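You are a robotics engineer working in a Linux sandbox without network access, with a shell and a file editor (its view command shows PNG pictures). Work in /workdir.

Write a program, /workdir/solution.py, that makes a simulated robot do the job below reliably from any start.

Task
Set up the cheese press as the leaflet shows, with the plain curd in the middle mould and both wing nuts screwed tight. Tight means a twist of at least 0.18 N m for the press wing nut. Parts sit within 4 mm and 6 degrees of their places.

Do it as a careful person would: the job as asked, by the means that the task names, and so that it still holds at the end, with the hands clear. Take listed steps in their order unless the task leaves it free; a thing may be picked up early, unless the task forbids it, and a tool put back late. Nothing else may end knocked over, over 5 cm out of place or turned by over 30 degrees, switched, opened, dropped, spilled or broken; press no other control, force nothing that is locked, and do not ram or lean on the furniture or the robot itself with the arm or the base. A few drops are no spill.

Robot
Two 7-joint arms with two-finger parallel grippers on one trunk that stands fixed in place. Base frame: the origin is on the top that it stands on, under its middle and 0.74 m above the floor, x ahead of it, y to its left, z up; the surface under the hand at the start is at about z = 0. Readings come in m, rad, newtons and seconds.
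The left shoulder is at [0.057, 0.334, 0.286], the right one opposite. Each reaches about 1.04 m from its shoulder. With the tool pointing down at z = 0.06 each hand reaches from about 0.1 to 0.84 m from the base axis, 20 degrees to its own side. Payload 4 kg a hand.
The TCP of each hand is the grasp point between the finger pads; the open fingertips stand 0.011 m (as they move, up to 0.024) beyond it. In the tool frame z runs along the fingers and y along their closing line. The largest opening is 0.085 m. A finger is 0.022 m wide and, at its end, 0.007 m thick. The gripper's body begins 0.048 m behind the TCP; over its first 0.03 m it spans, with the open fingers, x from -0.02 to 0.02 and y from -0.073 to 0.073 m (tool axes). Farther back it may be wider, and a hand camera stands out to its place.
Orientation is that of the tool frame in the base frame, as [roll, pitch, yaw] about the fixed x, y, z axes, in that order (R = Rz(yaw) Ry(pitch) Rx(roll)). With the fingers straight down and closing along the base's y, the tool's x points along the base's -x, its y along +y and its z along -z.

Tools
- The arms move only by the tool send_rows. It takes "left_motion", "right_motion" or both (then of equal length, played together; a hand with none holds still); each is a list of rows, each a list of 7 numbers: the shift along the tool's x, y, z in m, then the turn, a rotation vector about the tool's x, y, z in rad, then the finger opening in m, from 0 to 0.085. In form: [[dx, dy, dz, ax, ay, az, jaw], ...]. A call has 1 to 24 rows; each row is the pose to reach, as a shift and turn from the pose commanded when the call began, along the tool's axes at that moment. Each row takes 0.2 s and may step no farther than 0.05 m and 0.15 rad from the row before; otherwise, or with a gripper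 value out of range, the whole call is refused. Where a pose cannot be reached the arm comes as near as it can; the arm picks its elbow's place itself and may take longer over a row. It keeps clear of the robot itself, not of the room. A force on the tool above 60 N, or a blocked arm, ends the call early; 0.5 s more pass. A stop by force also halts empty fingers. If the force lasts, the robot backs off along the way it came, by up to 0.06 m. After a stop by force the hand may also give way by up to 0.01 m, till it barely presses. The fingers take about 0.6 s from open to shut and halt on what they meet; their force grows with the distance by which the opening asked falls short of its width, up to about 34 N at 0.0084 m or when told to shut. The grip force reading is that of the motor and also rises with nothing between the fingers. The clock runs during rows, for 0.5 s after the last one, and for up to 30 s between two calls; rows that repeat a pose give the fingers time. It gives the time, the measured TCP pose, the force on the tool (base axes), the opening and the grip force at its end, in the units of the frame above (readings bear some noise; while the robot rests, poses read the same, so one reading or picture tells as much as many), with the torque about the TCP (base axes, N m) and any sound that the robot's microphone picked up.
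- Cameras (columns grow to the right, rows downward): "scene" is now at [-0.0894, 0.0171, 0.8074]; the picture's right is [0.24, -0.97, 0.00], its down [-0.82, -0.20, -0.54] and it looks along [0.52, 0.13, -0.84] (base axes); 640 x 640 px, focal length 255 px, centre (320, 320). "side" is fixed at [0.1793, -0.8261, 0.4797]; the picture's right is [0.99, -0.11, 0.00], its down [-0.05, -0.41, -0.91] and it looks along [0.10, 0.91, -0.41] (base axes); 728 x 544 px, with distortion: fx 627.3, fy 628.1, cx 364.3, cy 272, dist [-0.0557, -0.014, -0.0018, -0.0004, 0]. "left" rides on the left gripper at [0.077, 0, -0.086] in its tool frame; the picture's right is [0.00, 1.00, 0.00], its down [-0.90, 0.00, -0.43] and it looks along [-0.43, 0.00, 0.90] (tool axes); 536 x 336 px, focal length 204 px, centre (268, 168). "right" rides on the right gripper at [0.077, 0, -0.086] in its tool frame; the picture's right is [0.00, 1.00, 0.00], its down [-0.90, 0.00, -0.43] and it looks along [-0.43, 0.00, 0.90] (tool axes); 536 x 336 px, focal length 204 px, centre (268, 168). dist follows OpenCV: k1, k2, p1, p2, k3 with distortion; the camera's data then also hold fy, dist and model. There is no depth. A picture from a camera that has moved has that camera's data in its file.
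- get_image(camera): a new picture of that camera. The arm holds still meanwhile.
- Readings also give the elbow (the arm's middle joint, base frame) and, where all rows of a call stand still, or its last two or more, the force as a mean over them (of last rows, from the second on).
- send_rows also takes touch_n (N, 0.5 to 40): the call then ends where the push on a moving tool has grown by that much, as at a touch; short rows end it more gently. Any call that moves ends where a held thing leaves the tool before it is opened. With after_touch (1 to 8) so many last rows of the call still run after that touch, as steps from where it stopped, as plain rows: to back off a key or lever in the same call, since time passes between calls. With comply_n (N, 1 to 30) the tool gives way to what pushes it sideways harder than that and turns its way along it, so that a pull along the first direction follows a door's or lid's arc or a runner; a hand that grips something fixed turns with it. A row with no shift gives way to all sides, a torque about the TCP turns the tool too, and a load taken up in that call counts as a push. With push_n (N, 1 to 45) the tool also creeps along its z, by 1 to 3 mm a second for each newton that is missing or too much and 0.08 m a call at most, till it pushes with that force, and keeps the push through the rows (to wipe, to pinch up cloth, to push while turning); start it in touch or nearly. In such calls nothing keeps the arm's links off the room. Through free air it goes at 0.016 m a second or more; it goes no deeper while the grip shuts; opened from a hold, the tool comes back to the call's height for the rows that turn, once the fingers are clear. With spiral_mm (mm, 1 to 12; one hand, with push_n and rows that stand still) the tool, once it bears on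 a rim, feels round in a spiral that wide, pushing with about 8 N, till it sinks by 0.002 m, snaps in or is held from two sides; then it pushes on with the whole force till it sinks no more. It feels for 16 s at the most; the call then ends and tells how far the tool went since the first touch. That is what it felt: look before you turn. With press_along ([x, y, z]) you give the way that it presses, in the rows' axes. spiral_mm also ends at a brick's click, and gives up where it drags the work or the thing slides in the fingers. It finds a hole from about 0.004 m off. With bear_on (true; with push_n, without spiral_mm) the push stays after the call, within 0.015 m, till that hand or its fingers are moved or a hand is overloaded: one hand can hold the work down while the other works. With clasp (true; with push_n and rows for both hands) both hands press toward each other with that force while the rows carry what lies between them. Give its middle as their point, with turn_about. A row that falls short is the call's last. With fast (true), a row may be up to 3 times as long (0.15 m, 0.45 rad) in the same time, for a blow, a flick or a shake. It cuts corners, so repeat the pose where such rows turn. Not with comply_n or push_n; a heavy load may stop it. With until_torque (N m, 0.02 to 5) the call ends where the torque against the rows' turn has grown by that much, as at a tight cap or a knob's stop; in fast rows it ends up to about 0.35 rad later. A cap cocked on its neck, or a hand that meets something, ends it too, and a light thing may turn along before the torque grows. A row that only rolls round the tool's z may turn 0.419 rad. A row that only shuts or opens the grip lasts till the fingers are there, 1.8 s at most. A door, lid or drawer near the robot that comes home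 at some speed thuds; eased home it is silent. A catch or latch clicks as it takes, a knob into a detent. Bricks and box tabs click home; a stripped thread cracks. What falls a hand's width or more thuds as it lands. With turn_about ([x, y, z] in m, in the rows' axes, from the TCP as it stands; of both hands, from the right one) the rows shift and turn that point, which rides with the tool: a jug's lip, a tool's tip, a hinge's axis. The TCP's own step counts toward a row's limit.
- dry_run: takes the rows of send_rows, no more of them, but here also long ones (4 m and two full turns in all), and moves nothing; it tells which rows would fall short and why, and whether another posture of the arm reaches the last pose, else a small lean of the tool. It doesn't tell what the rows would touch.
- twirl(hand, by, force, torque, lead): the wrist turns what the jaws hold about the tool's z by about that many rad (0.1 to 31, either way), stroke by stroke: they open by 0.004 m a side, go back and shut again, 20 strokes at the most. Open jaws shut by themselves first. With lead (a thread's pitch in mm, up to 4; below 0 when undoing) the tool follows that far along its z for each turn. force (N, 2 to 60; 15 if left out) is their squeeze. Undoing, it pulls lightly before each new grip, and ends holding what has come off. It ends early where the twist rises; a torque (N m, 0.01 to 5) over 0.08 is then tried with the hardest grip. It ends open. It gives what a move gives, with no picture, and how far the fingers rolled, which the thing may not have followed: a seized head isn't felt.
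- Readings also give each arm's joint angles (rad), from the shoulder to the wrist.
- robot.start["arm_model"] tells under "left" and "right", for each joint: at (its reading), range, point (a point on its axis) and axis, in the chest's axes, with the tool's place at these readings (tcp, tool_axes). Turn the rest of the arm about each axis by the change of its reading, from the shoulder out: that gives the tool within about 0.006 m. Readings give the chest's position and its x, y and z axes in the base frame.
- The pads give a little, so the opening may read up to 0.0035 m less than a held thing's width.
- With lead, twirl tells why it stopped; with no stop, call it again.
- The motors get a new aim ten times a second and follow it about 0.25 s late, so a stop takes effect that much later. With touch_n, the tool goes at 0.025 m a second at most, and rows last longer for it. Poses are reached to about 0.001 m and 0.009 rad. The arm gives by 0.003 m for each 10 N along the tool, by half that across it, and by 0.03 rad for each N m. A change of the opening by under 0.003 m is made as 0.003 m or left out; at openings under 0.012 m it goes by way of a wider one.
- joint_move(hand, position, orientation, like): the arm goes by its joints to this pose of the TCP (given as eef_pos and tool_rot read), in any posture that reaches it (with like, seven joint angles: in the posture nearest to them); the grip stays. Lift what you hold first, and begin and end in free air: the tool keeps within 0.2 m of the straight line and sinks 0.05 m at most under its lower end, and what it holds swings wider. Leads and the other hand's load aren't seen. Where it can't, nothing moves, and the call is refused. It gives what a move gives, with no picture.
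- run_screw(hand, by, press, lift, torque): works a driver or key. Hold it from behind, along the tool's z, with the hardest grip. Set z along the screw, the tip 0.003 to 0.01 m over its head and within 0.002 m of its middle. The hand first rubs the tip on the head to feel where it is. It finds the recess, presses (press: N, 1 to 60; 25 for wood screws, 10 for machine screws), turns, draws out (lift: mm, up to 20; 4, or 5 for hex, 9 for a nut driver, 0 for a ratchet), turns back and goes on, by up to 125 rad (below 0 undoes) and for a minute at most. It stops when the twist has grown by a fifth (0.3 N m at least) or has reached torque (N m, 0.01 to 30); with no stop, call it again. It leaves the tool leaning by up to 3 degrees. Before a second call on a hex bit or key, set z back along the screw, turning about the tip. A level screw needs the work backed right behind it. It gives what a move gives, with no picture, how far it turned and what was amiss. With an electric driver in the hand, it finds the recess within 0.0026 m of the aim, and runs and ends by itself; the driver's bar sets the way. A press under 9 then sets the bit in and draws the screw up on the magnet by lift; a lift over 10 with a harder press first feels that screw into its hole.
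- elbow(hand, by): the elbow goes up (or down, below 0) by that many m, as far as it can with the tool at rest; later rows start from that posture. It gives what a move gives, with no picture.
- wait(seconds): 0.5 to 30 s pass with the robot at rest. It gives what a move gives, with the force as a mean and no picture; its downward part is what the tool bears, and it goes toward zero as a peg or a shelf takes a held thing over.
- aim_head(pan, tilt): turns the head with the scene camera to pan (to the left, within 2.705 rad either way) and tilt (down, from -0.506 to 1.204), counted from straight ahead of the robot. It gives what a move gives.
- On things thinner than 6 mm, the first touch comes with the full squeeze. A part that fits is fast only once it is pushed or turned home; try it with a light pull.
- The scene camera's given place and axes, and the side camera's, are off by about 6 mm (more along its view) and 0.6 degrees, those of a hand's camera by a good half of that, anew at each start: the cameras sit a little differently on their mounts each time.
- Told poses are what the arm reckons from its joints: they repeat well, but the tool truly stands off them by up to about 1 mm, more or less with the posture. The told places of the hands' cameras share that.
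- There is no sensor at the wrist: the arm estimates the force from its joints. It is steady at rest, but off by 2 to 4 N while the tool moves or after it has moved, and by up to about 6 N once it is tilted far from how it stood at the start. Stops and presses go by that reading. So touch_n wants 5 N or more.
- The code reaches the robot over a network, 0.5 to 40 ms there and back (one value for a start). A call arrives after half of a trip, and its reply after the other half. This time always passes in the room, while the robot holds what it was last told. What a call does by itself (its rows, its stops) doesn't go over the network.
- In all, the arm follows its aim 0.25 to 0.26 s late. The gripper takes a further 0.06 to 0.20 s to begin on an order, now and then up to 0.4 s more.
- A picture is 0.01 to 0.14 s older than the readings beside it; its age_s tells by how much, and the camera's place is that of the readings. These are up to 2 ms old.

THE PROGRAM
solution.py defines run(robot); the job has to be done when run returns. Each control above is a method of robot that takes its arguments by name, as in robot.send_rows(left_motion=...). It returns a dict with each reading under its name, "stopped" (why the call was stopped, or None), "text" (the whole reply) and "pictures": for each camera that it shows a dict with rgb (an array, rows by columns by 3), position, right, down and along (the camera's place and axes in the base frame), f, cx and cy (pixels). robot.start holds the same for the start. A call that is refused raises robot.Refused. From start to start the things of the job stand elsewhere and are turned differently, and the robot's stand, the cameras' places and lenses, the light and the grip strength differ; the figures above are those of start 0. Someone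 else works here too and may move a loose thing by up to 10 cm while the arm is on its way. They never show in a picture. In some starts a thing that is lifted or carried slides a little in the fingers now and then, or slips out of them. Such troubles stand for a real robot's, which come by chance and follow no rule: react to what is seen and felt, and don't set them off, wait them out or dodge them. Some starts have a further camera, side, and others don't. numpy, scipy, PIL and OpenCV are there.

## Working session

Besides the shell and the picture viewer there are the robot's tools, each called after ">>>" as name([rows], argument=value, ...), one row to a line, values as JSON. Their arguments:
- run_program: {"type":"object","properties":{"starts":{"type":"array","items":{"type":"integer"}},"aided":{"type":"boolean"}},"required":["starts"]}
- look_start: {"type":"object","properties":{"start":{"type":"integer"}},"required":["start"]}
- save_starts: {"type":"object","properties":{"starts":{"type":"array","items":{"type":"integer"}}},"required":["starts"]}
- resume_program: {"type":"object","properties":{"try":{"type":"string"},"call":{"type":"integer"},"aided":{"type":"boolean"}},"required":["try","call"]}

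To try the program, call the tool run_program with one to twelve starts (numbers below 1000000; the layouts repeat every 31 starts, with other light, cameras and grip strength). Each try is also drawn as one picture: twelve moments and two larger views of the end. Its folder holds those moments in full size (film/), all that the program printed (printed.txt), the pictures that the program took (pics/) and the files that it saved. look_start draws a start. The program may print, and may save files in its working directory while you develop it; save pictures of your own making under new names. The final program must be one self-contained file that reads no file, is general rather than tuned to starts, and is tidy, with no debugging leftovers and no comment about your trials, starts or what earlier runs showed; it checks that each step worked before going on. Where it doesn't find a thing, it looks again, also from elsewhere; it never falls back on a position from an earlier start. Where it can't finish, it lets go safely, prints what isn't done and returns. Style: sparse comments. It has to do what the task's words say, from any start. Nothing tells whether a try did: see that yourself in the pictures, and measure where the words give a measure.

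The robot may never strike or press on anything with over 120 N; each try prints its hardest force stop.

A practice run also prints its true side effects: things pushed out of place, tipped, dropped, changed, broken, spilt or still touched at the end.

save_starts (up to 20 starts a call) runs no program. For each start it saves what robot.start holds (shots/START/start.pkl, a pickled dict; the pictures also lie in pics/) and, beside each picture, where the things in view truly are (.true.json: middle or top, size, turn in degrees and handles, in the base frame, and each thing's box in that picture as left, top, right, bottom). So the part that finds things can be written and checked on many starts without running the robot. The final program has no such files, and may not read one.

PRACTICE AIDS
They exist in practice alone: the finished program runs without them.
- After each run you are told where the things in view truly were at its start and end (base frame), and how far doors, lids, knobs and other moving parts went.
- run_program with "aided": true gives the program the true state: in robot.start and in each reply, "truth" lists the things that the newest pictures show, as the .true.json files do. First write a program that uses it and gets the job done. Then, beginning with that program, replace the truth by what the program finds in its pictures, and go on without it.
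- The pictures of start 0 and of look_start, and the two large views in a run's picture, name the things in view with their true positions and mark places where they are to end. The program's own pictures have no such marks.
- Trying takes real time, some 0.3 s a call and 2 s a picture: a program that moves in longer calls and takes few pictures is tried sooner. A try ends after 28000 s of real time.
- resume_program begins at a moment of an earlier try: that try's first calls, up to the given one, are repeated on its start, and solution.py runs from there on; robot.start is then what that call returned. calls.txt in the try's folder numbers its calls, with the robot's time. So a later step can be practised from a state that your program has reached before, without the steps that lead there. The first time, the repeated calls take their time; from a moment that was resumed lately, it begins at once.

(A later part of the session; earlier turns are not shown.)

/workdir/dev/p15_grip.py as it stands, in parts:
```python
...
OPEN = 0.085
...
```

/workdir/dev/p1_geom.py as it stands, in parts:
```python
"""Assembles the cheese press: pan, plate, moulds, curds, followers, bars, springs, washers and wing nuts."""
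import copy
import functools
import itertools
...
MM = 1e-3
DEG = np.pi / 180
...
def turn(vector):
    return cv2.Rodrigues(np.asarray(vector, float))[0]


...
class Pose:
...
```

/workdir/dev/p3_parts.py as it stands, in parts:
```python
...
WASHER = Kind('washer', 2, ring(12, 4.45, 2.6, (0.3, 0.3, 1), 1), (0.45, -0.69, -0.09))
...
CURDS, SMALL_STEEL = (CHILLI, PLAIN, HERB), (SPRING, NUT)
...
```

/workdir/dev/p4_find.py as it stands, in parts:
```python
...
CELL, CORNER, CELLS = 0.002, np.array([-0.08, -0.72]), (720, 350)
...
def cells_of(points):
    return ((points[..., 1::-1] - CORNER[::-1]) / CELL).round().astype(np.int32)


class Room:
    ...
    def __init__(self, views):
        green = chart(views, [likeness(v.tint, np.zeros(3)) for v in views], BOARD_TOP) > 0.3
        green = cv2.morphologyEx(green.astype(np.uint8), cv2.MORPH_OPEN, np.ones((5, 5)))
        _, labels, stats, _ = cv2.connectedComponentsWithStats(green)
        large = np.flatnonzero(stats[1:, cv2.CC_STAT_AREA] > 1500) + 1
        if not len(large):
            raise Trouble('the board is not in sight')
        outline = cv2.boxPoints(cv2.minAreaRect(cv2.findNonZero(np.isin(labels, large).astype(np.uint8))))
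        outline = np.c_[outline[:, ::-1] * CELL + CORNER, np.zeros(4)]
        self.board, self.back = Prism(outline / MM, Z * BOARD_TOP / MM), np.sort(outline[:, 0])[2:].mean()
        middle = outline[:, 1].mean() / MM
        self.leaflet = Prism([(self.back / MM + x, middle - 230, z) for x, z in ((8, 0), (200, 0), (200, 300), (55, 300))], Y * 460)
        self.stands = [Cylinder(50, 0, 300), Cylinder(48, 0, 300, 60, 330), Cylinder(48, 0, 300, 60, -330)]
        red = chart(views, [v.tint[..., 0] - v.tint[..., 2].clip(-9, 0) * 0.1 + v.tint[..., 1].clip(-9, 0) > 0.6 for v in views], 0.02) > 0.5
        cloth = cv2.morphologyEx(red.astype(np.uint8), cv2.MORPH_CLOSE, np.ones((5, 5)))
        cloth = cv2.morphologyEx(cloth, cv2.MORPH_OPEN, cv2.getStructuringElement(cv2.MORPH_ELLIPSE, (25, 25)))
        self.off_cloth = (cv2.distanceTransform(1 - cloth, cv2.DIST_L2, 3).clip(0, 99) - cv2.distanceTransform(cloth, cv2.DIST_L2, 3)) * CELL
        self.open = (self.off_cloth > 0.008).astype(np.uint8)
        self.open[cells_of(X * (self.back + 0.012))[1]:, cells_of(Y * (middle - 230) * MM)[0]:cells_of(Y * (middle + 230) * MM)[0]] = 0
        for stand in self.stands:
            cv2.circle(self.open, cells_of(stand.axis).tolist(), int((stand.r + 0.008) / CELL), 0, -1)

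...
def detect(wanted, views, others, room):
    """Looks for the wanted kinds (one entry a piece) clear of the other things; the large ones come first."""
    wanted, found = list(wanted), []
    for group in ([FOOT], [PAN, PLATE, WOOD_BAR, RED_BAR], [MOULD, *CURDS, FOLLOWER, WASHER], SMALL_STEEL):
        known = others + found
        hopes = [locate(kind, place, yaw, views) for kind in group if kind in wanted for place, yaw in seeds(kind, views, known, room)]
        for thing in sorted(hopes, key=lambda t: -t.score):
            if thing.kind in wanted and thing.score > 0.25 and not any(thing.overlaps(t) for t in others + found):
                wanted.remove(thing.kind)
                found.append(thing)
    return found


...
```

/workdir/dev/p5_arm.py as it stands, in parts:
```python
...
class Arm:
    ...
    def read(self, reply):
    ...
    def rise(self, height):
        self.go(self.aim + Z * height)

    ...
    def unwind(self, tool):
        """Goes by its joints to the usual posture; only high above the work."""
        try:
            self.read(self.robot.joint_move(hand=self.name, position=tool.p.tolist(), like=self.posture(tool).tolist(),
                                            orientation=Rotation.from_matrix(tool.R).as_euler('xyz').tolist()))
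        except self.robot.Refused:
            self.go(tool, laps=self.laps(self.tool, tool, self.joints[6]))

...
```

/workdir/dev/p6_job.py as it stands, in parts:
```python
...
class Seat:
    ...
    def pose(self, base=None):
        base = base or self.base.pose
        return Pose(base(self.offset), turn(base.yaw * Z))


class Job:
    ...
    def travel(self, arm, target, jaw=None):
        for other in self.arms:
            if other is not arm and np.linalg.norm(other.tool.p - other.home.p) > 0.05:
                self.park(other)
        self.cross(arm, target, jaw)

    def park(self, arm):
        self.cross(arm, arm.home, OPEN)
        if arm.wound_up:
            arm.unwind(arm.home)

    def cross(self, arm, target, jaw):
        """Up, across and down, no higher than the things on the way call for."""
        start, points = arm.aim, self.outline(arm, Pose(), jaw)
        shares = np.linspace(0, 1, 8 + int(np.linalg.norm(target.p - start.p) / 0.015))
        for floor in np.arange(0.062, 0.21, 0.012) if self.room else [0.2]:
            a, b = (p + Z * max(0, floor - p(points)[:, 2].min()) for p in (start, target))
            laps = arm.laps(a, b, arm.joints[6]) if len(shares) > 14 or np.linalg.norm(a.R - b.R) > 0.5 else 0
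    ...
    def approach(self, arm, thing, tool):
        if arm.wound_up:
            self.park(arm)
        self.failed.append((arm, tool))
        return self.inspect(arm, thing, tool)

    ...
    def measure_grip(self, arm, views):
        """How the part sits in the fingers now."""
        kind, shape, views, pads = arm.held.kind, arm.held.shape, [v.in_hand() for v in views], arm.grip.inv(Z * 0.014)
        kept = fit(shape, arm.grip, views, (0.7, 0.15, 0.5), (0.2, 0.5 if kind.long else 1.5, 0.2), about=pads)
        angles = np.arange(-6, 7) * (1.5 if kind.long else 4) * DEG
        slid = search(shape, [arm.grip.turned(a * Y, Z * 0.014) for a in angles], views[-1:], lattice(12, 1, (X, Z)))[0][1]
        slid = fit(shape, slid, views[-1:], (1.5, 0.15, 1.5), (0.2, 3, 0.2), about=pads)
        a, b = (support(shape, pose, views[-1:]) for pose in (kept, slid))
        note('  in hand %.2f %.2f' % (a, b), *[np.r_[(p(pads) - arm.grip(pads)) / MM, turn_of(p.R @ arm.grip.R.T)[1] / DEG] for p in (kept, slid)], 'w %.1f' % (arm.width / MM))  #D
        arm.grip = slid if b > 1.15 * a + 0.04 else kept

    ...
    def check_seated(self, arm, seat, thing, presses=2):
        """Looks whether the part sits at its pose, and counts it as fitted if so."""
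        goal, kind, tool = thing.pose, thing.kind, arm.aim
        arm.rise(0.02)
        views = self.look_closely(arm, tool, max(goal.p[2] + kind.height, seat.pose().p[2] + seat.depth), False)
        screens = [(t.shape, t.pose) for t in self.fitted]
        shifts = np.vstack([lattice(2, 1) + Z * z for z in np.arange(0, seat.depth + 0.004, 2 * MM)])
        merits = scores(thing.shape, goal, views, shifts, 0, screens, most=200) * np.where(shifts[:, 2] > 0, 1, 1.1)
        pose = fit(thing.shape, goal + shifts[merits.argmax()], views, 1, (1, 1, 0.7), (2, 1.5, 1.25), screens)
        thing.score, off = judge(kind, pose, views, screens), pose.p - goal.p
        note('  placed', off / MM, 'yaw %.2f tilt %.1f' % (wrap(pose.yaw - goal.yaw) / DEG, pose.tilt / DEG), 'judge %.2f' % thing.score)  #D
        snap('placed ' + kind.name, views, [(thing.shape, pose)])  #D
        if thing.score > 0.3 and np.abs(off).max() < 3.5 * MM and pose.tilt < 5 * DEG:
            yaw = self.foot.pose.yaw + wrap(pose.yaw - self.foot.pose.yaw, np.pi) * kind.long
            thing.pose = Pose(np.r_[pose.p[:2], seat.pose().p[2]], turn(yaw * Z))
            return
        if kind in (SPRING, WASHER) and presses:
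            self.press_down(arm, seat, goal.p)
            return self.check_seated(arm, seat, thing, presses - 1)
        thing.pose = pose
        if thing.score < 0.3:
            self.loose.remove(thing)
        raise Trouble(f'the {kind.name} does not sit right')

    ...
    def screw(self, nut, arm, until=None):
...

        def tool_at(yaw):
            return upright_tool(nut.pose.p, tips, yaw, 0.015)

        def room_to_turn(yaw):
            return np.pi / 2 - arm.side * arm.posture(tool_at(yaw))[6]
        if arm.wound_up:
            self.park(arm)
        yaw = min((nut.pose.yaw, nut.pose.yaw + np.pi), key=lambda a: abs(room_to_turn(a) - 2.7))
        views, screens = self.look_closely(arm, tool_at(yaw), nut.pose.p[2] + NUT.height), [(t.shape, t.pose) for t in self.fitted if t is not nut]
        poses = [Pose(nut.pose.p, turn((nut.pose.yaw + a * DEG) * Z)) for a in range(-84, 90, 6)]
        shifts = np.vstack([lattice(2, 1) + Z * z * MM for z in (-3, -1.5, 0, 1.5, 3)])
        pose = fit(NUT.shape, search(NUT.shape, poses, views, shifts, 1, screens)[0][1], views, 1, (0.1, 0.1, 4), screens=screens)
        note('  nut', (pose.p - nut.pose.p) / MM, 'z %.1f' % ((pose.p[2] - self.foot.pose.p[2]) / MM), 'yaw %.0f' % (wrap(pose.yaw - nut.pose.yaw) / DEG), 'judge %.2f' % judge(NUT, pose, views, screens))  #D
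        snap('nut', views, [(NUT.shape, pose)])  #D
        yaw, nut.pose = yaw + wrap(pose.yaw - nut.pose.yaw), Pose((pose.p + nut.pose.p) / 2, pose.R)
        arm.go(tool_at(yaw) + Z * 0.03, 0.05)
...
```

```bash
cd /workdir; cat > /tmp/ed.py <<'EOF'
import sys
def ed(f,a,b):
    s=open('/workdir/dev/'+f).read(); assert s.count(a)==1,(f,a,s.count(a)); open('/workdir/dev/'+f,'w').write(s.replace(a,b))
EOF
cp /tmp/ed.py dev/ed.py; cat > /tmp/e.py <<'EOF'
from dev.ed import ed
f='p6_job.py'
ed(f,'''        self.cross(arm, arm.home, OPEN)
        if arm.wound_up:
            arm.unwind(arm.home)
''','''        if arm.wound_up:
            with contextlib.suppress(Trouble):
                arm.rise(max(0.01, 0.3 - arm.tool.p[2]))
            if arm.tool.p[2] > 0.24:
                arm.unwind(arm.home)
        self.cross(arm, arm.home, OPEN)
        if arm.wound_up:
            arm.unwind(arm.home)
''')
ed('p1_geom.py','import copy\n','import contextlib\nimport copy\n')
ed(f,'''        angles = np.arange(-6, 7) * (1.5 if kind.long else 4) * DEG
''','''        angles = np.arange(-6, 7) * (1.5 if kind.long else 3) * DEG if kind not in CURDS else [0]
''')
ed(f,"(1.5, 0.15, 1.5), (0.2, 3, 0.2), about=pads)","(1.5, 0.15, 1.5), (0.2, 0.5 if kind in CURDS else 3, 0.2), about=pads)")
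ed(f,"np.arange(0, seat.depth + 0.004, 2 * MM)])","np.arange(0, MM if kind in CURDS else seat.depth + 0.004, 2 * MM)])")
ed(f,"thing.score > 0.3 and np.abs(off).max() < 3.5 * MM and pose.tilt < 5 * DEG:","thing.score > 0.3 and (kind in CURDS or np.abs(off).max() < 3.5 * MM and pose.tilt < 5 * DEG):")
ed(f,"thing.pose = Pose(np.r_[pose.p[:2], seat.pose().p[2]], turn(yaw * Z))","thing.pose = Pose(np.r_[(goal if kind in CURDS else pose).p[:2], seat.pose().p[2]], turn(yaw * Z))")
ed(f,'''        for other in self.arms:
            if other is not arm and np.linalg.norm(other.tool.p - other.home.p) > 0.05:
                self.park(other)
''','''        for other in self.arms:
            if other.wound_up and not other.held or other is not arm and np.linalg.norm(other.tool.p - other.home.p) > 0.05:
                self.park(other)
''')
ed(f,'''        if arm.wound_up:
            self.park(arm)
        self.failed.append((arm, tool))''','''        self.failed.append((arm, tool))''')
ed(f,'''        if arm.wound_up:
            self.park(arm)
        yaw = min(''','''        yaw = min(''')
f='p4_find.py'
ed(f,'''        self.open = (self.off_cloth > 0.008).astype(np.uint8)
''','''        bare = cv2.fillConvexPoly(np.ones_like(cloth), cells_of(outline), 0)
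        self.open = ((self.off_cloth > 0.008) & (cv2.distanceTransform(bare, cv2.DIST_L2, 3) * CELL < 0.21)).astype(np.uint8)
''')
ed(f,"thing.score > 0.25 and not","thing.score > (0.25 if thing.kind in (*SMALL_STEEL, WASHER) else 0.36) and not")
EOF
./py /tmp/e.py; ./mk dev/x_dev.py; cat > /tmp/a.py <<'EOF'
import json,glob,numpy as np
for st in range(31):
    T={}
    for f in glob.glob('/workdir/shots/%d/pics/*.true.json'%st):
        d=json.load(open(f)); d=d if isinstance(d,list) else d.get('things',d)
        for t in d:
            p=t.get('middle') or t.get('top'); T[(t['name'],tuple(p))]=p
    foot=[p for (n,_),p in T.items() if 'foot' in n][0]
    far=[(n[:14],np.round(np.array(p[:2])-(0,foot[1]),2).tolist()) for (n,_),p in T.items() if p[0]<0.12 or abs(p[1]-foot[1])>0.46 or p[0]>0.56]
    print(st,foot[:2],far)
EOF
./py /tmp/a.py 2>&1 | tail -32
```

```text
1570 solution.py
Traceback (most recent call last):
  File "/tmp/a.py", line 7, in <module>
    p=t.get('middle') or t.get('top'); T[(t['name'],tuple(p))]=p
                                                    ~~~~~^^^
TypeError: 'NoneType' object is not iterable
```

```bash
cd /workdir; python -c "
import json,glob
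f=sorted(glob.glob('shots/0/pics/*.true.json'))[0]; print(open(f).read()[:600])"
```

```text
{"time_s": 0.0, "things": [{"name": "cheese press foot", "centre": [0.38, 0.1, 0.088], "size": [0.3, 0.1, 0.16], "yaw": -90.0, "tilt": 0, "foot_top_z": [0.008, 0.169], "box": [0, 25, 245, 103]}, {"name": "whey pan", "centre": [0.495, 0.375, 0.014], "size": [0.286, 0.062, 0.011], "yaw": -90.0, "tilt": 0, "foot_top_z": [0.008, 0.019], "box": [236, 122, 401, 158]}, {"name": "draining plate", "centre": [0.365, 0.468, 0.016], "size": [0.2, 0.053, 0.016], "yaw": 106.0, "tilt": 0, "foot_top_z": [0.008, 0.024], "box": [319, 13, 466, 95]}, {"name": "cheese mould", "centre": [0.434, -0.1, 0.03], "size":
```

>>> run_program(starts=[3,2,8,10,17,25,1,6])

```text
start 3: the program ran to its end; ended at 1252 s after 913 calls; force stops 1, the hardest at 73 N; side effects: none; picture: runs/023_start3/film.png
truly, at the start (base frame, m): cheese press foot middle [0.38, 0.0, 0.088], turned -90.0 degrees; whey pan middle [0.495, 0.275, 0.014], turned -90.0 degrees; draining plate middle [0.405, 0.29, 0.016], turned -90.0 degrees; cheese mould middle [0.495, -0.21, 0.03], turned -90.0 degrees; chilli curd middle [0.404, -0.272, 0.021], turned 119.0 degrees; cheese follower middle [0.335, -0.21, 0.024], turned -90.0 degrees; cheese mould middle [0.495, -0.295, 0.03], turned -90.0 degrees; plain curd middle [0.423, -0.367, 0.021], turned -36.0 degrees; cheese follower middle [0.335, -0.295, 0.024], turned -90.0 degrees; cheese mould middle [0.495, -0.38, 0.03], turned -90.0 degrees; herb curd middle [0.415, -0.21, 0.021], turned -90.0 degrees; cheese follower middle [0.345, -0.375, 0.024], turned 175.0 degrees; wooden press bar middle [0.312, 0.27, 0.025], turned -90.0 degrees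; red press bar middle [0.252, 0.27, 0.022], turned -90.0 degrees; press spring middle [0.151, -0.09, 0.012], turned -65.0 degrees; brass press washer middle [0.255, -0.196, 0.017], turned -90.0 degrees
truly, at the end (base frame, m): cheese press foot middle [0.38, -0.004, 0.088], turned -90.0 degrees; whey pan middle [0.38, -0.003, 0.038], turned -90.0 degrees; draining plate middle [0.38, -0.001, 0.044], turned -90.0 degrees; cheese mould middle [0.381, 0.065, 0.069], turned -15.0 degrees; chilli curd middle [0.38, 0.065, 0.065], turned 134.0 degrees; cheese follower middle [0.381, 0.064, 0.094], turned -60.0 degrees; cheese mould middle [0.38, -0.001, 0.069], turned -44.0 degrees; plain curd middle [0.378, -0.002, 0.065], turned -3.0 degrees; cheese follower middle [0.38, -0.002, 0.094], turned -52.0 degrees; cheese mould middle [0.38, -0.066, 0.069], turned -45.0 degrees; herb curd middle [0.379, -0.065, 0.065], turned -93.0 degrees; cheese follower middle [0.38, -0.067, 0.094], turned -140.0 degrees; wooden press bar middle [0.38, -0.005, 0.117], turned -90.0 degrees; red press bar middle [0.38, -0.005, 0.152], turned -90.0 degrees; press spring middle [0.38, -0.133, 0.136], turned -94.0 degrees; brass press washer middle [0.38, 0.124, 0.158], turned -57.0 degrees
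Not finished: the wing nut and the parts after it are not in place

start 2: the program ran to its end; ended at 1427 s after 1021 calls; force stops 1, the hardest at 64 N; side effects: none; picture: runs/023_start2/film.png
truly, at the start (base frame, m): cheese press foot middle [0.38, 0.0, 0.088], turned -90.0 degrees; whey pan middle [0.495, 0.275, 0.014], turned -90.0 degrees; draining plate middle [0.405, 0.29, 0.016], turned -90.0 degrees; cheese mould middle [0.495, -0.21, 0.03], turned -90.0 degrees; chilli curd middle [0.415, -0.295, 0.021], turned -90.0 degrees; cheese follower middle [0.484, -0.009, 0.024], turned -43.0 degrees; cheese mould middle [0.495, -0.295, 0.03], turned -90.0 degrees; plain curd middle [0.415, -0.38, 0.021], turned -90.0 degrees; cheese follower middle [0.335, -0.295, 0.024], turned -90.0 degrees; cheese mould middle [0.487, -0.427, 0.03], turned 77.0 degrees; herb curd middle [0.352, -0.221, 0.021], turned 88.0 degrees; cheese follower middle [0.322, -0.418, 0.024], turned 52.0 degrees; wooden press bar middle [0.312, 0.27, 0.025], turned -90.0 degrees; red press bar middle [0.252, 0.27, 0.022], turned -90.0 degrees; press spring middle [0.123, 0.028, 0.012], turned -29.0 degrees; brass press washer middle [0.255, -0.196, 0.017], turned -90.0 degrees
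truly, at the end (base frame, m): cheese press foot middle [0.38, 0.0, 0.088], turned -90.0 degrees; whey pan middle [0.381, 0.001, 0.038], turned -90.0 degrees; draining plate middle [0.381, 0.001, 0.044], turned -90.0 degrees; cheese mould middle [0.381, 0.068, 0.069], turned -30.0 degrees; chilli curd middle [0.383, 0.068, 0.065], turned -83.0 degrees; cheese follower middle [0.381, 0.067, 0.094], turned -59.0 degrees; cheese mould middle [0.382, 0.002, 0.069], turned -45.0 degrees; plain curd middle [0.383, 0.002, 0.065], turned -53.0 degrees; cheese follower middle [0.382, 0.002, 0.094], turned -45.0 degrees; cheese mould middle [0.381, -0.065, 0.069], turned 92.0 degrees; herb curd middle [0.38, -0.065, 0.065], turned 87.0 degrees; cheese follower middle [0.381, -0.065, 0.094], turned 112.0 degrees; wooden press bar middle [0.379, 0.0, 0.117], turned -90.0 degrees; red press bar middle [0.38, -0.001, 0.152], turned -90.0 degrees; press spring middle [0.38, -0.127, 0.136], turned -65.0 degrees; brass press washer middle [0.381, 0.128, 0.158], turned -60.0 degrees
Not finished: the wing nut and the parts after it are not in place

start 8: the program ran to its end; ended at 248 s after 135 calls; force stops 0; side effects: none; picture: runs/023_start8/film.png
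truly, at the start (base frame, m): cheese press foot middle [0.38, 0.0, 0.088], turned -90.0 degrees; whey pan middle [0.495, 0.275, 0.014], turned -90.0 degrees; draining plate middle [0.405, 0.29, 0.016], turned -90.0 degrees; cheese mould middle [0.495, -0.21, 0.03], turned -90.0 degrees; chilli curd middle [0.415, -0.295, 0.021], turned -90.0 degrees; cheese follower middle [0.335, -0.21, 0.024], turned -90.0 degrees; cheese mould middle [0.495, -0.295, 0.03], turned -90.0 degrees; plain curd middle [0.415, -0.38, 0.021], turned -90.0 degrees; cheese follower middle [0.328, -0.278, 0.024], turned -53.0 degrees; cheese mould middle [0.481, -0.365, 0.03], turned 179.0 degrees; herb curd middle [0.407, -0.221, 0.021], turned 46.0 degrees; cheese follower middle [0.072, -0.127, 0.016], turned 81.0 degrees; wooden press bar middle [0.312, 0.27, 0.025], turned -90.0 degrees; red press bar middle [0.252, 0.27, 0.022], turned -90.0 degrees; press spring middle [0.129, -0.012, 0.012], turned 111.0 degrees; brass press washer middle [0.255, -0.196, 0.017], turned -90.0 degrees
truly, at the end (base frame, m): cheese press foot middle [0.38, 0.0, 0.088], turned -90.0 degrees; whey pan middle [0.375, -0.005, 0.136], turned -88.0 degrees; draining plate middle [0.405, 0.29, 0.016], turned -90.0 degrees; cheese mould middle [0.495, -0.21, 0.03], turned -90.0 degrees; chilli curd middle [0.415, -0.295, 0.021], turned -90.0 degrees; cheese follower middle [0.335, -0.21, 0.024], turned -90.0 degrees; cheese mould middle [0.495, -0.295, 0.03], turned -90.0 degrees; plain curd middle [0.415, -0.38, 0.021], turned -90.0 degrees; cheese follower middle [0.328, -0.278, 0.024], turned -53.0 degrees; cheese mould middle [0.481, -0.365, 0.03], turned 179.0 degrees; herb curd middle [0.407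, -0.221, 0.021], turned 46.0 degrees; cheese follower middle [0.072, -0.127, 0.016], turned 81.0 degrees; wooden press bar middle [0.312, 0.27, 0.025], turned -90.0 degrees; red press bar middle [0.252, 0.27, 0.022], turned -90.0 degrees; press spring middle [0.129, -0.012, 0.012], turned 111.0 degrees; brass press washer middle [0.255, -0.196, 0.017], turned -90.0 degrees
Not finished: the whey pan and the parts after it are not in place

start 10: the program ran to its end; ended at 1296 s after 943 calls; force stops 0; side effects: none; picture: runs/023_start10/film.png
truly, at the start (base frame, m): cheese press foot middle [0.38, 0.0, 0.088], turned -90.0 degrees; whey pan middle [0.491, 0.257, 0.014], turned -93.0 degrees; draining plate middle [0.405, 0.29, 0.016], turned -90.0 degrees; cheese mould middle [0.495, -0.21, 0.03], turned -90.0 degrees; chilli curd middle [0.416, -0.317, 0.021], turned -15.0 degrees; cheese follower middle [0.496, -0.123, 0.024], turned 158.0 degrees; cheese mould middle [0.495, -0.295, 0.03], turned -90.0 degrees; plain curd middle [0.415, -0.38, 0.021], turned -90.0 degrees; cheese follower middle [0.335, -0.295, 0.024], turned -90.0 degrees; cheese mould middle [0.496, -0.393, 0.03], turned -98.0 degrees; herb curd middle [0.341, -0.205, 0.021], turned 23.0 degrees; cheese follower middle [0.343, -0.399, 0.024], turned 11.0 degrees; wooden press bar middle [0.312, 0.27, 0.025], turned -90.0 degrees; red press bar middle [0.252, 0.27, 0.022], turned -90.0 degrees; press spring middle [0.14, -0.056, 0.012], turned 56.0 degrees; brass press washer middle [0.255, -0.196, 0.017], turned -90.0 degrees
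truly, at the end (base frame, m): cheese press foot middle [0.38, 0.0, 0.088], turned -90.0 degrees; whey pan middle [0.38, 0.0, 0.038], turned -90.0 degrees; draining plate middle [0.38, 0.001, 0.044], turned -90.0 degrees; cheese mould middle [0.38, 0.068, 0.069], turned -30.0 degrees; chilli curd middle [0.38, 0.068, 0.065], turned 9.0 degrees; cheese follower middle [0.38, 0.067, 0.094], turned 174.0 degrees; cheese mould middle [0.379, -0.065, 0.069], turned -139.0 degrees; plain curd middle [0.381, 0.002, 0.065], turned -52.0 degrees; cheese follower middle [0.38, 0.002, 0.094], turned -45.0 degrees; cheese mould middle [0.38, 0.001, 0.069], turned -38.0 degrees; herb curd middle [0.379, -0.064, 0.065], turned 15.0 degrees; cheese follower middle [0.38, -0.065, 0.094], turned 71.0 degrees; wooden press bar middle [0.38, 0.0, 0.117], turned -90.0 degrees; red press bar middle [0.381, 0.0, 0.152], turned -90.0 degrees; press spring middle [0.38, -0.127, 0.136], turned 30.0 degrees; brass press washer middle [0.381, 0.128, 0.158], turned -60.0 degrees
Not finished: the wing nut and the parts after it are not in place

start 17: the program ran to its end; ended at 1502 s after 1009 calls; force stops 2, the hardest at 66 N; side effects: none; picture: runs/023_start17/film.png
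truly, at the start (base frame, m): cheese press foot middle [0.38, 0.1, 0.088], turned -90.0 degrees; whey pan middle [0.495, 0.375, 0.014], turned -90.0 degrees; draining plate middle [0.405, 0.39, 0.016], turned -90.0 degrees; cheese mould middle [0.495, -0.11, 0.03], turned -90.0 degrees; chilli curd middle [0.427, -0.205, 0.021], turned -70.0 degrees; cheese follower middle [0.335, -0.11, 0.024], turned -90.0 degrees; cheese mould middle [0.495, -0.195, 0.03], turned -90.0 degrees; plain curd middle [0.424, -0.307, 0.021], turned 113.0 degrees; cheese follower middle [0.157, -0.041, 0.016], turned -38.0 degrees; cheese mould middle [0.504, -0.346, 0.026], turned 161.0 degrees; herb curd middle [0.474, 0.05, 0.021], turned 8.0 degrees; cheese follower middle [0.346, -0.315, 0.024], turned -34.0 degrees; wooden press bar middle [0.312, 0.37, 0.025], turned -90.0 degrees; red press bar middle [0.252, 0.37, 0.022], turned -90.0 degrees; press spring middle [0.242, 0.146, 0.02], turned -146.0 degrees; brass press washer middle [0.255, -0.096, 0.017], turned -90.0 degrees
truly, at the end (base frame, m): cheese press foot middle [0.262, 0.07, 0.044], turned -84.0 degrees; whey pan middle [0.311, 0.073, 0.054], turned -85.0 degrees; draining plate middle [0.305, 0.071, 0.051], turned -85.0 degrees; cheese mould middle [0.265, 0.131, 0.033], turned -86.0 degrees; chilli curd middle [0.279, 0.132, 0.032], turned -86.0 degrees; cheese follower middle [0.247, 0.131, 0.03], turned -91.0 degrees; cheese mould middle [0.271, 0.073, 0.033], turned -98.0 degrees; plain curd middle [0.273, 0.073, 0.031], turned 82.0 degrees; cheese follower middle [0.168, 0.126, 0.017], turned -36.0 degrees; cheese mould middle [0.275, 0.019, 0.033], turned -107.0 degrees; herb curd middle [0.27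, 0.021, 0.031], turned 73.0 degrees; cheese follower middle [0.137, 0.092, 0.016], turned -42.0 degrees; wooden press bar middle [0.223, 0.066, 0.033], turned -89.0 degrees; red press bar middle [0.198, 0.064, 0.02], turned -83.0 degrees; press spring middle [0.202, 0.192, 0.032], turned -79.0 degrees; brass press washer middle [0.176, 0.19, 0.026], turned 112.0 degrees
Not finished: the wing nut and the parts after it are not in place

start 25: the program ran to its end; ended at 1940 s after 1279 calls; force stops 0; side effects: none; picture: runs/023_start25/film.png
truly, at the start (base frame, m): cheese press foot middle [0.374, -0.062, 0.088], turned -90.0 degrees; whey pan middle [0.487, 0.214, 0.014], turned -90.0 degrees; draining plate middle [0.397, 0.228, 0.016], turned -90.0 degrees; cheese mould middle [0.482, -0.212, 0.03], turned 168.0 degrees; chilli curd middle [0.411, -0.357, 0.021], turned -90.0 degrees; cheese follower middle [0.33, -0.272, 0.024], turned -90.0 degrees; cheese mould middle [0.491, -0.356, 0.03], turned -90.0 degrees; plain curd middle [0.403, -0.489, 0.021], turned -100.0 degrees; cheese follower middle [0.331, -0.357, 0.024], turned -90.0 degrees; cheese mould middle [0.491, -0.441, 0.03], turned -90.0 degrees; herb curd middle [0.41, -0.272, 0.021], turned -90.0 degrees; cheese follower middle [0.305, -0.457, 0.024], turned 93.0 degrees; wooden press bar middle [0.304, 0.208, 0.025], turned -90.0 degrees; red press bar middle [0.244, 0.207, 0.022], turned -90.0 degrees; press spring middle [0.232, -0.028, 0.02], turned 40.0 degrees; brass press washer middle [0.25, -0.259, 0.017], turned -90.0 degrees
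truly, at the end (base frame, m): cheese press foot middle [0.374, -0.062, 0.088], turned -90.0 degrees; whey pan middle [0.373, -0.061, 0.038], turned -90.0 degrees; draining plate middle [0.374, -0.06, 0.044], turned -89.0 degrees; cheese mould middle [0.374, 0.006, 0.069], turned -147.0 degrees; chilli curd middle [0.374, 0.006, 0.065], turned -56.0 degrees; cheese follower middle [0.374, 0.006, 0.094], turned -74.0 degrees; cheese mould middle [0.373, -0.06, 0.069], turned -44.0 degrees; plain curd middle [0.371, -0.059, 0.065], turned -41.0 degrees; cheese follower middle [0.374, -0.06, 0.094], turned -44.0 degrees; cheese mould middle [0.374, -0.127, 0.069], turned -90.0 degrees; herb curd middle [0.376, -0.126, 0.065], turned -90.0 degrees; cheese follower middle [0.375, -0.126, 0.094], turned 106.0 degrees; wooden press bar middle [0.374, -0.062, 0.117], turned -90.0 degrees; red press bar middle [0.374, -0.061, 0.152], turned -90.0 degrees; press spring middle [0.375, -0.19, 0.136], turned 9.0 degrees; brass press washer middle [0.373, 0.066, 0.158], turned -59.0 degrees
Not finished: the washer and the parts after it are not in place

start 1: the program ran to its end; ended at 166 s after 78 calls; force stops 0; side effects: none; picture: runs/023_start1/film.png
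truly, at the start (base frame, m): cheese press foot middle [0.38, 0.0, 0.088], turned -90.0 degrees; whey pan middle [0.495, 0.275, 0.014], turned -90.0 degrees; draining plate middle [0.415, 0.271, 0.016], turned 92.0 degrees; cheese mould middle [0.489, -0.186, 0.03], turned 59.0 degrees; chilli curd middle [0.399, -0.267, 0.021], turned -2.0 degrees; cheese follower middle [0.335, -0.21, 0.024], turned -90.0 degrees; cheese mould middle [0.495, -0.295, 0.03], turned -90.0 degrees; plain curd middle [0.406, -0.435, 0.019], turned 93.0 degrees; cheese follower middle [0.146, -0.198, 0.016], turned 41.0 degrees; cheese mould middle [0.495, -0.38, 0.03], turned -90.0 degrees; herb curd middle [0.415, -0.21, 0.021], turned -90.0 degrees; cheese follower middle [0.31, -0.29, 0.024], turned -156.0 degrees; wooden press bar middle [0.312, 0.27, 0.025], turned -90.0 degrees; red press bar middle [0.252, 0.27, 0.022], turned -90.0 degrees; press spring middle [0.161, 0.002, 0.012], turned 82.0 degrees; brass press washer middle [0.255, -0.196, 0.017], turned -90.0 degrees
truly, at the end (base frame, m): cheese press foot middle [0.38, 0.0, 0.088], turned -90.0 degrees; whey pan middle [0.498, 0.175, 0.014], turned -90.0 degrees; draining plate middle [0.415, 0.271, 0.016], turned 92.0 degrees; cheese mould middle [0.489, -0.186, 0.03], turned 59.0 degrees; chilli curd middle [0.399, -0.267, 0.021], turned -2.0 degrees; cheese follower middle [0.335, -0.21, 0.024], turned -90.0 degrees; cheese mould middle [0.495, -0.295, 0.03], turned -90.0 degrees; plain curd middle [0.406, -0.435, 0.019], turned 93.0 degrees; cheese follower middle [0.146, -0.198, 0.016], turned 41.0 degrees; cheese mould middle [0.495, -0.38, 0.03], turned -90.0 degrees; herb curd middle [0.415, -0.21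, 0.021], turned -90.0 degrees; cheese follower middle [0.31, -0.29, 0.024], turned -156.0 degrees; wooden press bar middle [0.312, 0.27, 0.025], turned -90.0 degrees; red press bar middle [0.252, 0.27, 0.022], turned -90.0 degrees; press spring middle [0.161, 0.002, 0.012], turned 82.0 degrees; brass press washer middle [0.255, -0.196, 0.017], turned -90.0 degrees
Not finished: the whey pan and the parts after it are not in place

start 6: the program ran to its end; ended at 1473 s after 1055 calls; force stops 0; side effects: none; picture: runs/023_start6/film.png
truly, at the start (base frame, m): cheese press foot middle [0.38, 0.0, 0.088], turned -90.0 degrees; whey pan middle [0.495, 0.275, 0.014], turned -90.0 degrees; draining plate middle [0.405, 0.29, 0.016], turned -90.0 degrees; cheese mould middle [0.501, -0.181, 0.03], turned 34.0 degrees; chilli curd middle [0.428, -0.279, 0.021], turned 85.0 degrees; cheese follower middle [0.335, -0.21, 0.024], turned -90.0 degrees; cheese mould middle [0.495, -0.295, 0.03], turned -90.0 degrees; plain curd middle [0.424, -0.412, 0.021], turned 60.0 degrees; cheese follower middle [0.348, -0.29, 0.024], turned 35.0 degrees; cheese mould middle [0.493, -0.446, 0.026], turned -92.0 degrees; herb curd middle [0.415, -0.21, 0.021], turned -90.0 degrees; cheese follower middle [0.307, -0.424, 0.024], turned 78.0 degrees; wooden press bar middle [0.312, 0.27, 0.025], turned -90.0 degrees; red press bar middle [0.252, 0.27, 0.022], turned -90.0 degrees; press spring middle [0.123, -0.029, 0.012], turned -152.0 degrees; brass press washer middle [0.255, -0.196, 0.017], turned -90.0 degrees
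truly, at the end (base frame, m): cheese press foot middle [0.38, 0.0, 0.088], turned -90.0 degrees; whey pan middle [0.38, 0.0, 0.038], turned -90.0 degrees; draining plate middle [0.38, -0.001, 0.044], turned -90.0 degrees; cheese mould middle [0.38, 0.066, 0.069], turned 4.0 degrees; chilli curd middle [0.379, 0.067, 0.065], turned 101.0 degrees; cheese follower middle [0.38, 0.066, 0.094], turned -60.0 degrees; cheese mould middle [0.381, 0.0, 0.069], turned -75.0 degrees; plain curd middle [0.381, 0.0, 0.065], turned 105.0 degrees; cheese follower middle [0.382, 0.0, 0.094], turned 80.0 degrees; cheese mould middle [0.381, -0.067, 0.069], turned -50.0 degrees; herb curd middle [0.382, -0.068, 0.065], turned -90.0 degrees; cheese follower middle [0.382, -0.067, 0.094], turned -179.0 degrees; wooden press bar middle [0.38, 0.0, 0.117], turned -90.0 degrees; red press bar middle [0.38, 0.0, 0.152], turned -90.0 degrees; press spring middle [0.38, -0.127, 0.136], turned 173.0 degrees; brass press washer middle [0.38, 0.128, 0.158], turned -59.0 degrees
Not finished: the wing nut and the parts after it are not in place
```

```bash
cd /workdir; ./lg 1 "== whey" 30 200; ./lg 8 "== whey" 45 200
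```

```text
  42 == whey pan [ 0.  0. 24.]
  42   plan left cost 12.5 lean 25 [0.81 1.88 0.56 1.91] [0.7  2.08 0.19 1.33]
  50   seen whey pan 0.57 moved [ 0.78  0.13 -0.56] z 7.2 tilt 0.2
  50   there 0.25
  50   TROUBLE the whey pan is no longer there [(0.0853, 0.0), (0.0853, 0.0)]
  77 stock [('wooden ', 312, 270, 25, 0, 0.96), ('red bar', 252, 270, 22, 0, 0.91), ('drainin', 415, 271, 15, 0, 0.79), ('mould', 489, -186, 29, 0, 0.87), ('chilli ', 399, -268, 21, 0, 0.87), ('mould'
  77   plan left cost 79.3 lean 25 [0.81 1.89 0.47 1.75] [0.7  2.08 0.19 1.33]
  77   TROUBLE the whey pan is out of reach [(0.0853, 0.2), (0.0853, 0.1)]
  77   plan left cost 79.3 lean 25 [0.81 1.89 0.47 1.75] [0.7  2.08 0.19 1.33]
  77   TROUBLE the whey pan is out of reach [(0.0853, 0.2), (0.0853, 0.1)]
  77   plan left cost 79.3 lean 25 [0.81 1.89 0.47 1.75] [0.7  2.08 0.19 1.33]
  77   TROUBLE the whey pan is out of reach [(0.0853, 0.2), (0.0853, 0.1)]
  77   plan left cost 79.3 lean 25 [0.81 1.89 0.47 1.75] [0.7  2.08 0.19 1.33]
  77   TROUBLE the whey pan is out of reach [(0.0853, 0.2), (0.0853, 0.1)]
  77   plan left cost 79.3 lean 25 [0.81 1.89 0.47 1.75] [0.7  2.08 0.19 1.33]
  77   TROUBLE the whey pan is out of reach [(0.0853, 0.2), (0.0853, 0.1)]
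  77   plan left cost 79.3 lean 25 [0.81 1.89 0.47 1.75] [0.7  2.08 0.19 1.33]
  77   TROUBLE the whey pan is out of reach [(0.0853, 0.2), (0.0853, 0.1)]
  77   plan left cost 79.3 lean 25 [0.81 1.89 0.47 1.75] [0.7  2.08 0.19 1.33]
  77   TROUBLE the whey pan is out of reach [(0.0853, 0.2), (0.0853, 0.1)]
  77   plan left cost 79.3 lean 25 [0.81 1.89 0.47 1.75] [0.7  2.08 0.19 1.33]
  77   TROUBLE the whey pan is out of reach [(0.0853, 0.2), (0.0853, 0.1)]
  78 end t 166.2
  42 == whey pan [ 0.  0. 24.]
  42   plan left cost 9.8 lean 25 [0.81 1.88 0.57 1.92] [0.69 2.08 0.19 1.33]
  50   seen whey pan 0.85 moved [ 0.77 -0.11 -0.7 ] z 7.5 tilt 0.9
  50   there 0.80
  55   there 0.79
  57   grip 61.9 [0.46 0.31 0.23] F 17.2
  68   in hand 0.80 0.82 [-0.15  0.21  3.67  0.77] [-0.05  0.29  4.49  0.7 ] w 61.9
  68   seat [ 0.96  0.12 -0.81] 0.02 support [0.66 0.72 0.  ]
  73    settle 4 [-0.21  0.29 -0.16  0.07  0.3   0.13]
  74   enter False [ -0.45   0.23 128.69] depth 136.5 release 0.0 [-0.1  1.6  1.1]
  78   down [ -0.35  -0.37 103.39] [-1.4  1.9  2. ]
  86   placed [ -0.41   0.96 110.27] yaw -0.24 tilt 2.2 judge 0.67
  86   TROUBLE the whey pan does not sit right [(0.0853, 0.0), (0.0853, 0.0)]
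  86   plan right cost 54.3 lean 25 [0.49 1.95 0.55 1.05] [0.7  2.08 0.19 1.33]
  86   shift left cost 2.6 [0.38 0.   0.16] 0 [0.5  0.28 0.03] 2
  92   seen whey pan 0.51 moved [-1.72  7.33 -1.91] z 139.8 tilt 17.8
  92   there 0.60
  92   shift left cost 2.9 [0.38 0.   0.16] 15 [0.5  0.28 0.04] 22
  98   there 0.57
 100   grip 61.9 [0.53 0.08 0.06] F 16.8
 104    short [ -6.65 -13.33  -0.76] [  0.72   0.79 -28.5 ] [0.46 0.18 0.24] [ 1.2   1.45  2.42  1.95 -1.29  2.05 -3.06]
 104   TROUBLE the left hand fell short [(0.0619, 16.2), (0.0853, 0.0)]
 110   set down [0.38 0.01 0.15]
 110   plan left cost 54.3 lean 25 [0.46 2.   0.5  1.03] [0.69 2.08 0.19 1.33]
 110   shift left cost 2.6 [0.38 0.01 0.16] 0 [0.5  0.28 0.03] 0
 122   seen whey pan 0.34 moved [ 2.43  7.29 -0.17] z 144.1 tilt 18.9
 122   there 0.47
 122   shift left cost 2.9 [0.38 0.01 0.16] 15 [0.5  0.28 0.04] 23
 128   there 0.37
 130   grip 53.6 [-0.35 -0.62  0.19] F 0.0
 130   TROUBLE the fingers missed the whey pan [(0.0536, 0.0), (0.0853, 0.0)]
 132   plan right cost 54.3 lean 25 [0.63 1.71 0.9  1.17] [0.7  2.08 0.19 1.33]
 132   TROUBLE the whey pan is out of reach [(0.0533, 0.1), (0.0853, 0.0)]
 134   plan right cost 54.3 lean 25 [0.63 1.71 0.9  1.17] [0.7  2.08 0.19 1.33]
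 134   TROUBLE the whey pan is out of reach [(0.0533, 0.0), (0.0853, 0.0)]
 134   plan right cost 54.3 lean 25 [0.63 1.71 0.9  1.17] [0.7  2.08 0.19 1.33]
 134   TROUBLE the whey pan is out of reach [(0.0533, 0.0), (0.0853, 0.0)]
 134   plan right cost 54.3 lean 25 [0.63 1.71 0.9  1.17] [0.7  2.08 0.19 1.33]
 134   TROUBLE the whey pan is out of reach [(0.0533, 0.0), (0.0853, 0.0)]
 134   plan right cost 54.3 lean 25 [0.63 1.71 0.9  1.17] [0.7  2.08 0.19 1.33]
 134   TROUBLE the whey pan is out of reach [(0.0533, 0.0), (0.0853, 0.0)]
 134   plan right cost 54.3 lean 25 [0.63 1.71 0.9  1.17] [0.7  2.08 0.19 1.33]
 134   TROUBLE the whey pan is out of reach [(0.0533, 0.0), (0.0853, 0.0)]
 135 end t 248.1
```

```bash
cd /workdir; ./lg 3 "== wing" 45 200;  ./lg 17 "== wing" 40 200
```

```text
 731 == wing nut [128.    0.  151.5]
 731   plan right cost 2.7 lean 0 [0.75 1.85 0.65 0.61] [0.72 1.26 1.22 2.23]
 739   seen wing nut 0.54 moved [ 0.18 -0.12  0.77] z 8.8 tilt 0.0
 739   there 0.51
 744   there 0.47
 746   grip 15.6 [-0.11 -0.38  0.09] F 27.4
 757   in hand 0.44 0.40 [-0.46 -0.09 -0.22  0.11] [ -5.18  -0.03   7.26 -13.92] w 15.6
 757   seat [0.48 0.32 0.27] -0.00 support [0.6  0.56 0.44]
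 758    settle 0 [ 0.09 -0.09 -0.02  0.09 -0.09 -0.02]
 759   on rod True [ 0.34 -0.07 -1.42]
 760   turned [ 0.34 -0.07 -2.22] [-4.1 -1.3  5.6] -0.45 0.0156
 761   loose [ 0.34 -0.07 -2.12]
 763   turned [ 0.34  0.13 -2.72] [-2.9 -1.5  3.3] -3.084 0.0156
 766   down [0.34 0.13 6.28] [-2.4 -1.  -1.1]
 768 == wing nut [-128.     0.   151.5]
 768   shift right cost 2.0 [ 0.25 -0.12  0.04] 15 [ 0.16 -0.09  0.03] 15
 780   seen wing nut 0.44 moved [1.59 3.4  5.73] z 9.2 tilt 0.1
 780   there 0.40
 780   shift right cost 2.0 [ 0.26 -0.11  0.04] 15 [ 0.16 -0.09  0.03] 15
 789   there 0.39
 791   grip 39.2 [0.29 0.28 0.38] F 33.5
 791   TROUBLE the fingers missed the wing nut [(0.0852, 0.1), (0.0392, 33.5)]
 793   plan left cost 2.4 lean 0 [ 0.81  1.7   0.73 -1.55] [ 0.72  1.27  1.22 -2.22]
 802   seen wing nut 0.55 moved [-1.19 -2.13 -0.04] z 8.0 tilt 0.0
 802   there 0.54
 807   there 0.57
 809   grip 15.6 [-0.24  0.05 -0.58] F 25.7
 820   in hand 0.44 0.41 [ 0.47 -0.11 -0.56 -2.71] [ -7.9   -0.11  10.14 -12.26] w 15.6
 820   seat [-0.4  -0.69  0.25] 0.00 support [0.6  0.51 0.25]
 821    settle 0 [ 0.28 -0.11  0.25  0.28 -0.11  0.25]
 822   on rod True [-0.26  0.07 -2.05]
 823   turned [ 1.04  2.47 -2.85] [-1.6  0.6  5. ] 0.803 0.0156
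 824   loose [ 1.04  2.47 -2.85]
 826    stop stopped in row 22 (left hand): the force on the tool passed its limit at 73 N (the readings are from after the stop); the commanded pose is now the me [ 0.4 -1.1  2.5] [ 0.04 -0.13 -0.08]
 826   TROUBLE stopped in row 22 (left hand): the force on the tool passed its limit at 73 N (the readings are from after the stop); the commanded pose is now the measured one [(0.0148, 23.5), (0.0848
 827    short [  0.3   3.2 -11.8] [0.81 0.27 0.03] [ 0.38 -0.12  0.21] [ 0.52  1.26 -1.7   1.1   1.32  1.94  3.06]
 829    stop stopped in row 2 (left hand): the held thing left the tool; the commanded pose is now the measured one [ 0.  -1.6 -0.9] [ 0.27 -0.08 -0.13]
 829   TROUBLE stopped in row 2 (left hand): the held thing left the tool; the commanded pose is now the measured one [(0.0068, 0.0), (0.0848, 0.0)]
 831   plan right cost 253.1 lean 0 [ 1.15  0.9   1.49 -1.27] [0.39 1.91 0.96 2.24]
 831   shift right cost 173.2 [ 0.6  -0.24  0.04] 15 [0.49 0.27 0.04] 35
 841   seen spring 0.12 moved [  9.23  10.38 -12.74] z 6.3 tilt 88.8
 841   there 0.14
 841   TROUBLE the spring is no longer there [(0.0848, 0.0), (0.0848, 0.0)]
 843   shift right cost 135.9 [0.55 0.06 0.03] 0 [ 0.42 -0.21  0.04] 0
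 853   seen spring 0.44 moved [ 7.91  5.24 18.68] z 24.8 tilt 85.5
 834 == wing nut [128.    0.  151.5]
 834   shift right cost 52.7 [0.53 0.09 0.04] 35 [ 0.34 -0.11  0.04] 20
 844   seen wing nut 0.36 moved [ 7.31 -0.33 -3.32] z 3.0 tilt 17.7
 844   there 0.32
 844   shift left cost 85.8 [0.55 0.09 0.03] 15 [0.24 0.14 0.04] 25
 852   there 0.11
 852   TROUBLE the wing nut is no longer there [(0.0508, 0.0), (0.0849, 0.1)]
 854   shift right cost 59.5 [0.54 0.06 0.03] 15 [0.47 0.05 0.04] 2
 864   seen spring 0.49 moved [ 2.54 11.49  9.73] z 20.0 tilt 89.6
 864   there 0.47
 864   plan right cost 5.4 lean 0 [0.83 1.67 0.74 0.21] [0.93 0.82 1.43 2.22]
 872   seen wing nut 0.55 moved [-0.35  1.02 -2.21] z 0.1 tilt 0.0
 872   there 0.43
 877   there 0.47
 879   grip 15.5 [-0.14 -0.02 -0.62] F 32.5
 890   in hand 0.44 0.43 [ 0.09 -0.03 -0.19 -1.09] [-2.06 -0.02  3.31 -9.7 ] w 15.5
 890   seat [0.89 0.43 0.15] -0.00 support [0.6  0.55 0.33]
 892    settle 1 [-0.15 -0.21  0.18 -0.15 -0.21  0.18]
 893   on rod True [ 0.01 -0.25 -1.52]
 894   turned [-0.79 -0.65 -2.22] [ 1.8 -0.1  3.7] -0.812 0.0155
 895   loose [-0.79 -0.65 -2.22]
 897    stop stopped in row 22 (right hand): the force on the tool passed its limit at 66 N (the readings are from after the stop); the commanded pose is now the m [ 5.5 -0.4  2.4] [-0.2  -0.15 -0.04]
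 897   TROUBLE stopped in row 22 (right hand): the force on the tool passed its limit at 66 N (the readings are from after the stop); the commanded pose is now the measured one [(0.0849, 0.0), (0.017,
 898    stop stopped in row 22 (right hand): the held thing left the tool; the commanded pose is now the measured one [ 1.2  1.5 -0.8] [-0.27  0.04  0.06]
 927 stock [('spring', 549, 71, 20, 90, 0.49), ('spring', 207, 200, 27, 85, 0.47), ('wing nu', 256, -4, 17, 0, 0.42), ('wing nu', 259, 50, 27, 0, 0.38), ('wing nu', 257, 79, 24, 21, 0.34)]
 927   plan left cost 3.0 lean 0 [ 0.61  2.19  0.5  -0.05] [ 0.32  2.04  0.92 -2.24]
 937   seen spring 0.22 moved [ 4.73 -6.92 -8.06] z 18.3 tilt 88.8
 937   there 0.34
 937   TROUBLE the wing nut lies otherwise than it seemed [(0.0849, 0.1), (0.0849, 0.0)]
 939   plan left cost 2.2 lean 0 [ 0.68  2.05  0.54 -0.02] [ 0.32  2.04  0.92 -2.24]
 948   seen wing nut 0.32 moved [ 3.32 -6.34 -0.12] z 7.6 tilt 0.0
 948   there 0.22
 953   there 0.28
 953   touched short [ 1.16 -1.66 37.43]
 953   TROUBLE the fingers met something beside the wing nut [(0.0217, 0.0), (0.0849, 0.0)]
 955   plan right cost 5.5 lean 0 [0.94 1.42 1.23 0.11] [0.93 0.82 1.43 2.22]
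 966   seen spring 0.31 moved [ -6.32 -10.87   3.07] z 25.8 tilt 86.0
 966   there 0.33
 966   TROUBLE the wing nut lies otherwise than it seemed [(0.0853, 0.1), (0.0853, 0.1)]
 968   plan left cost 1.9 lean 0 [ 0.69  2.03  0.56 -1.28] [ 0.32  2.04  0.92 -2.24]
```

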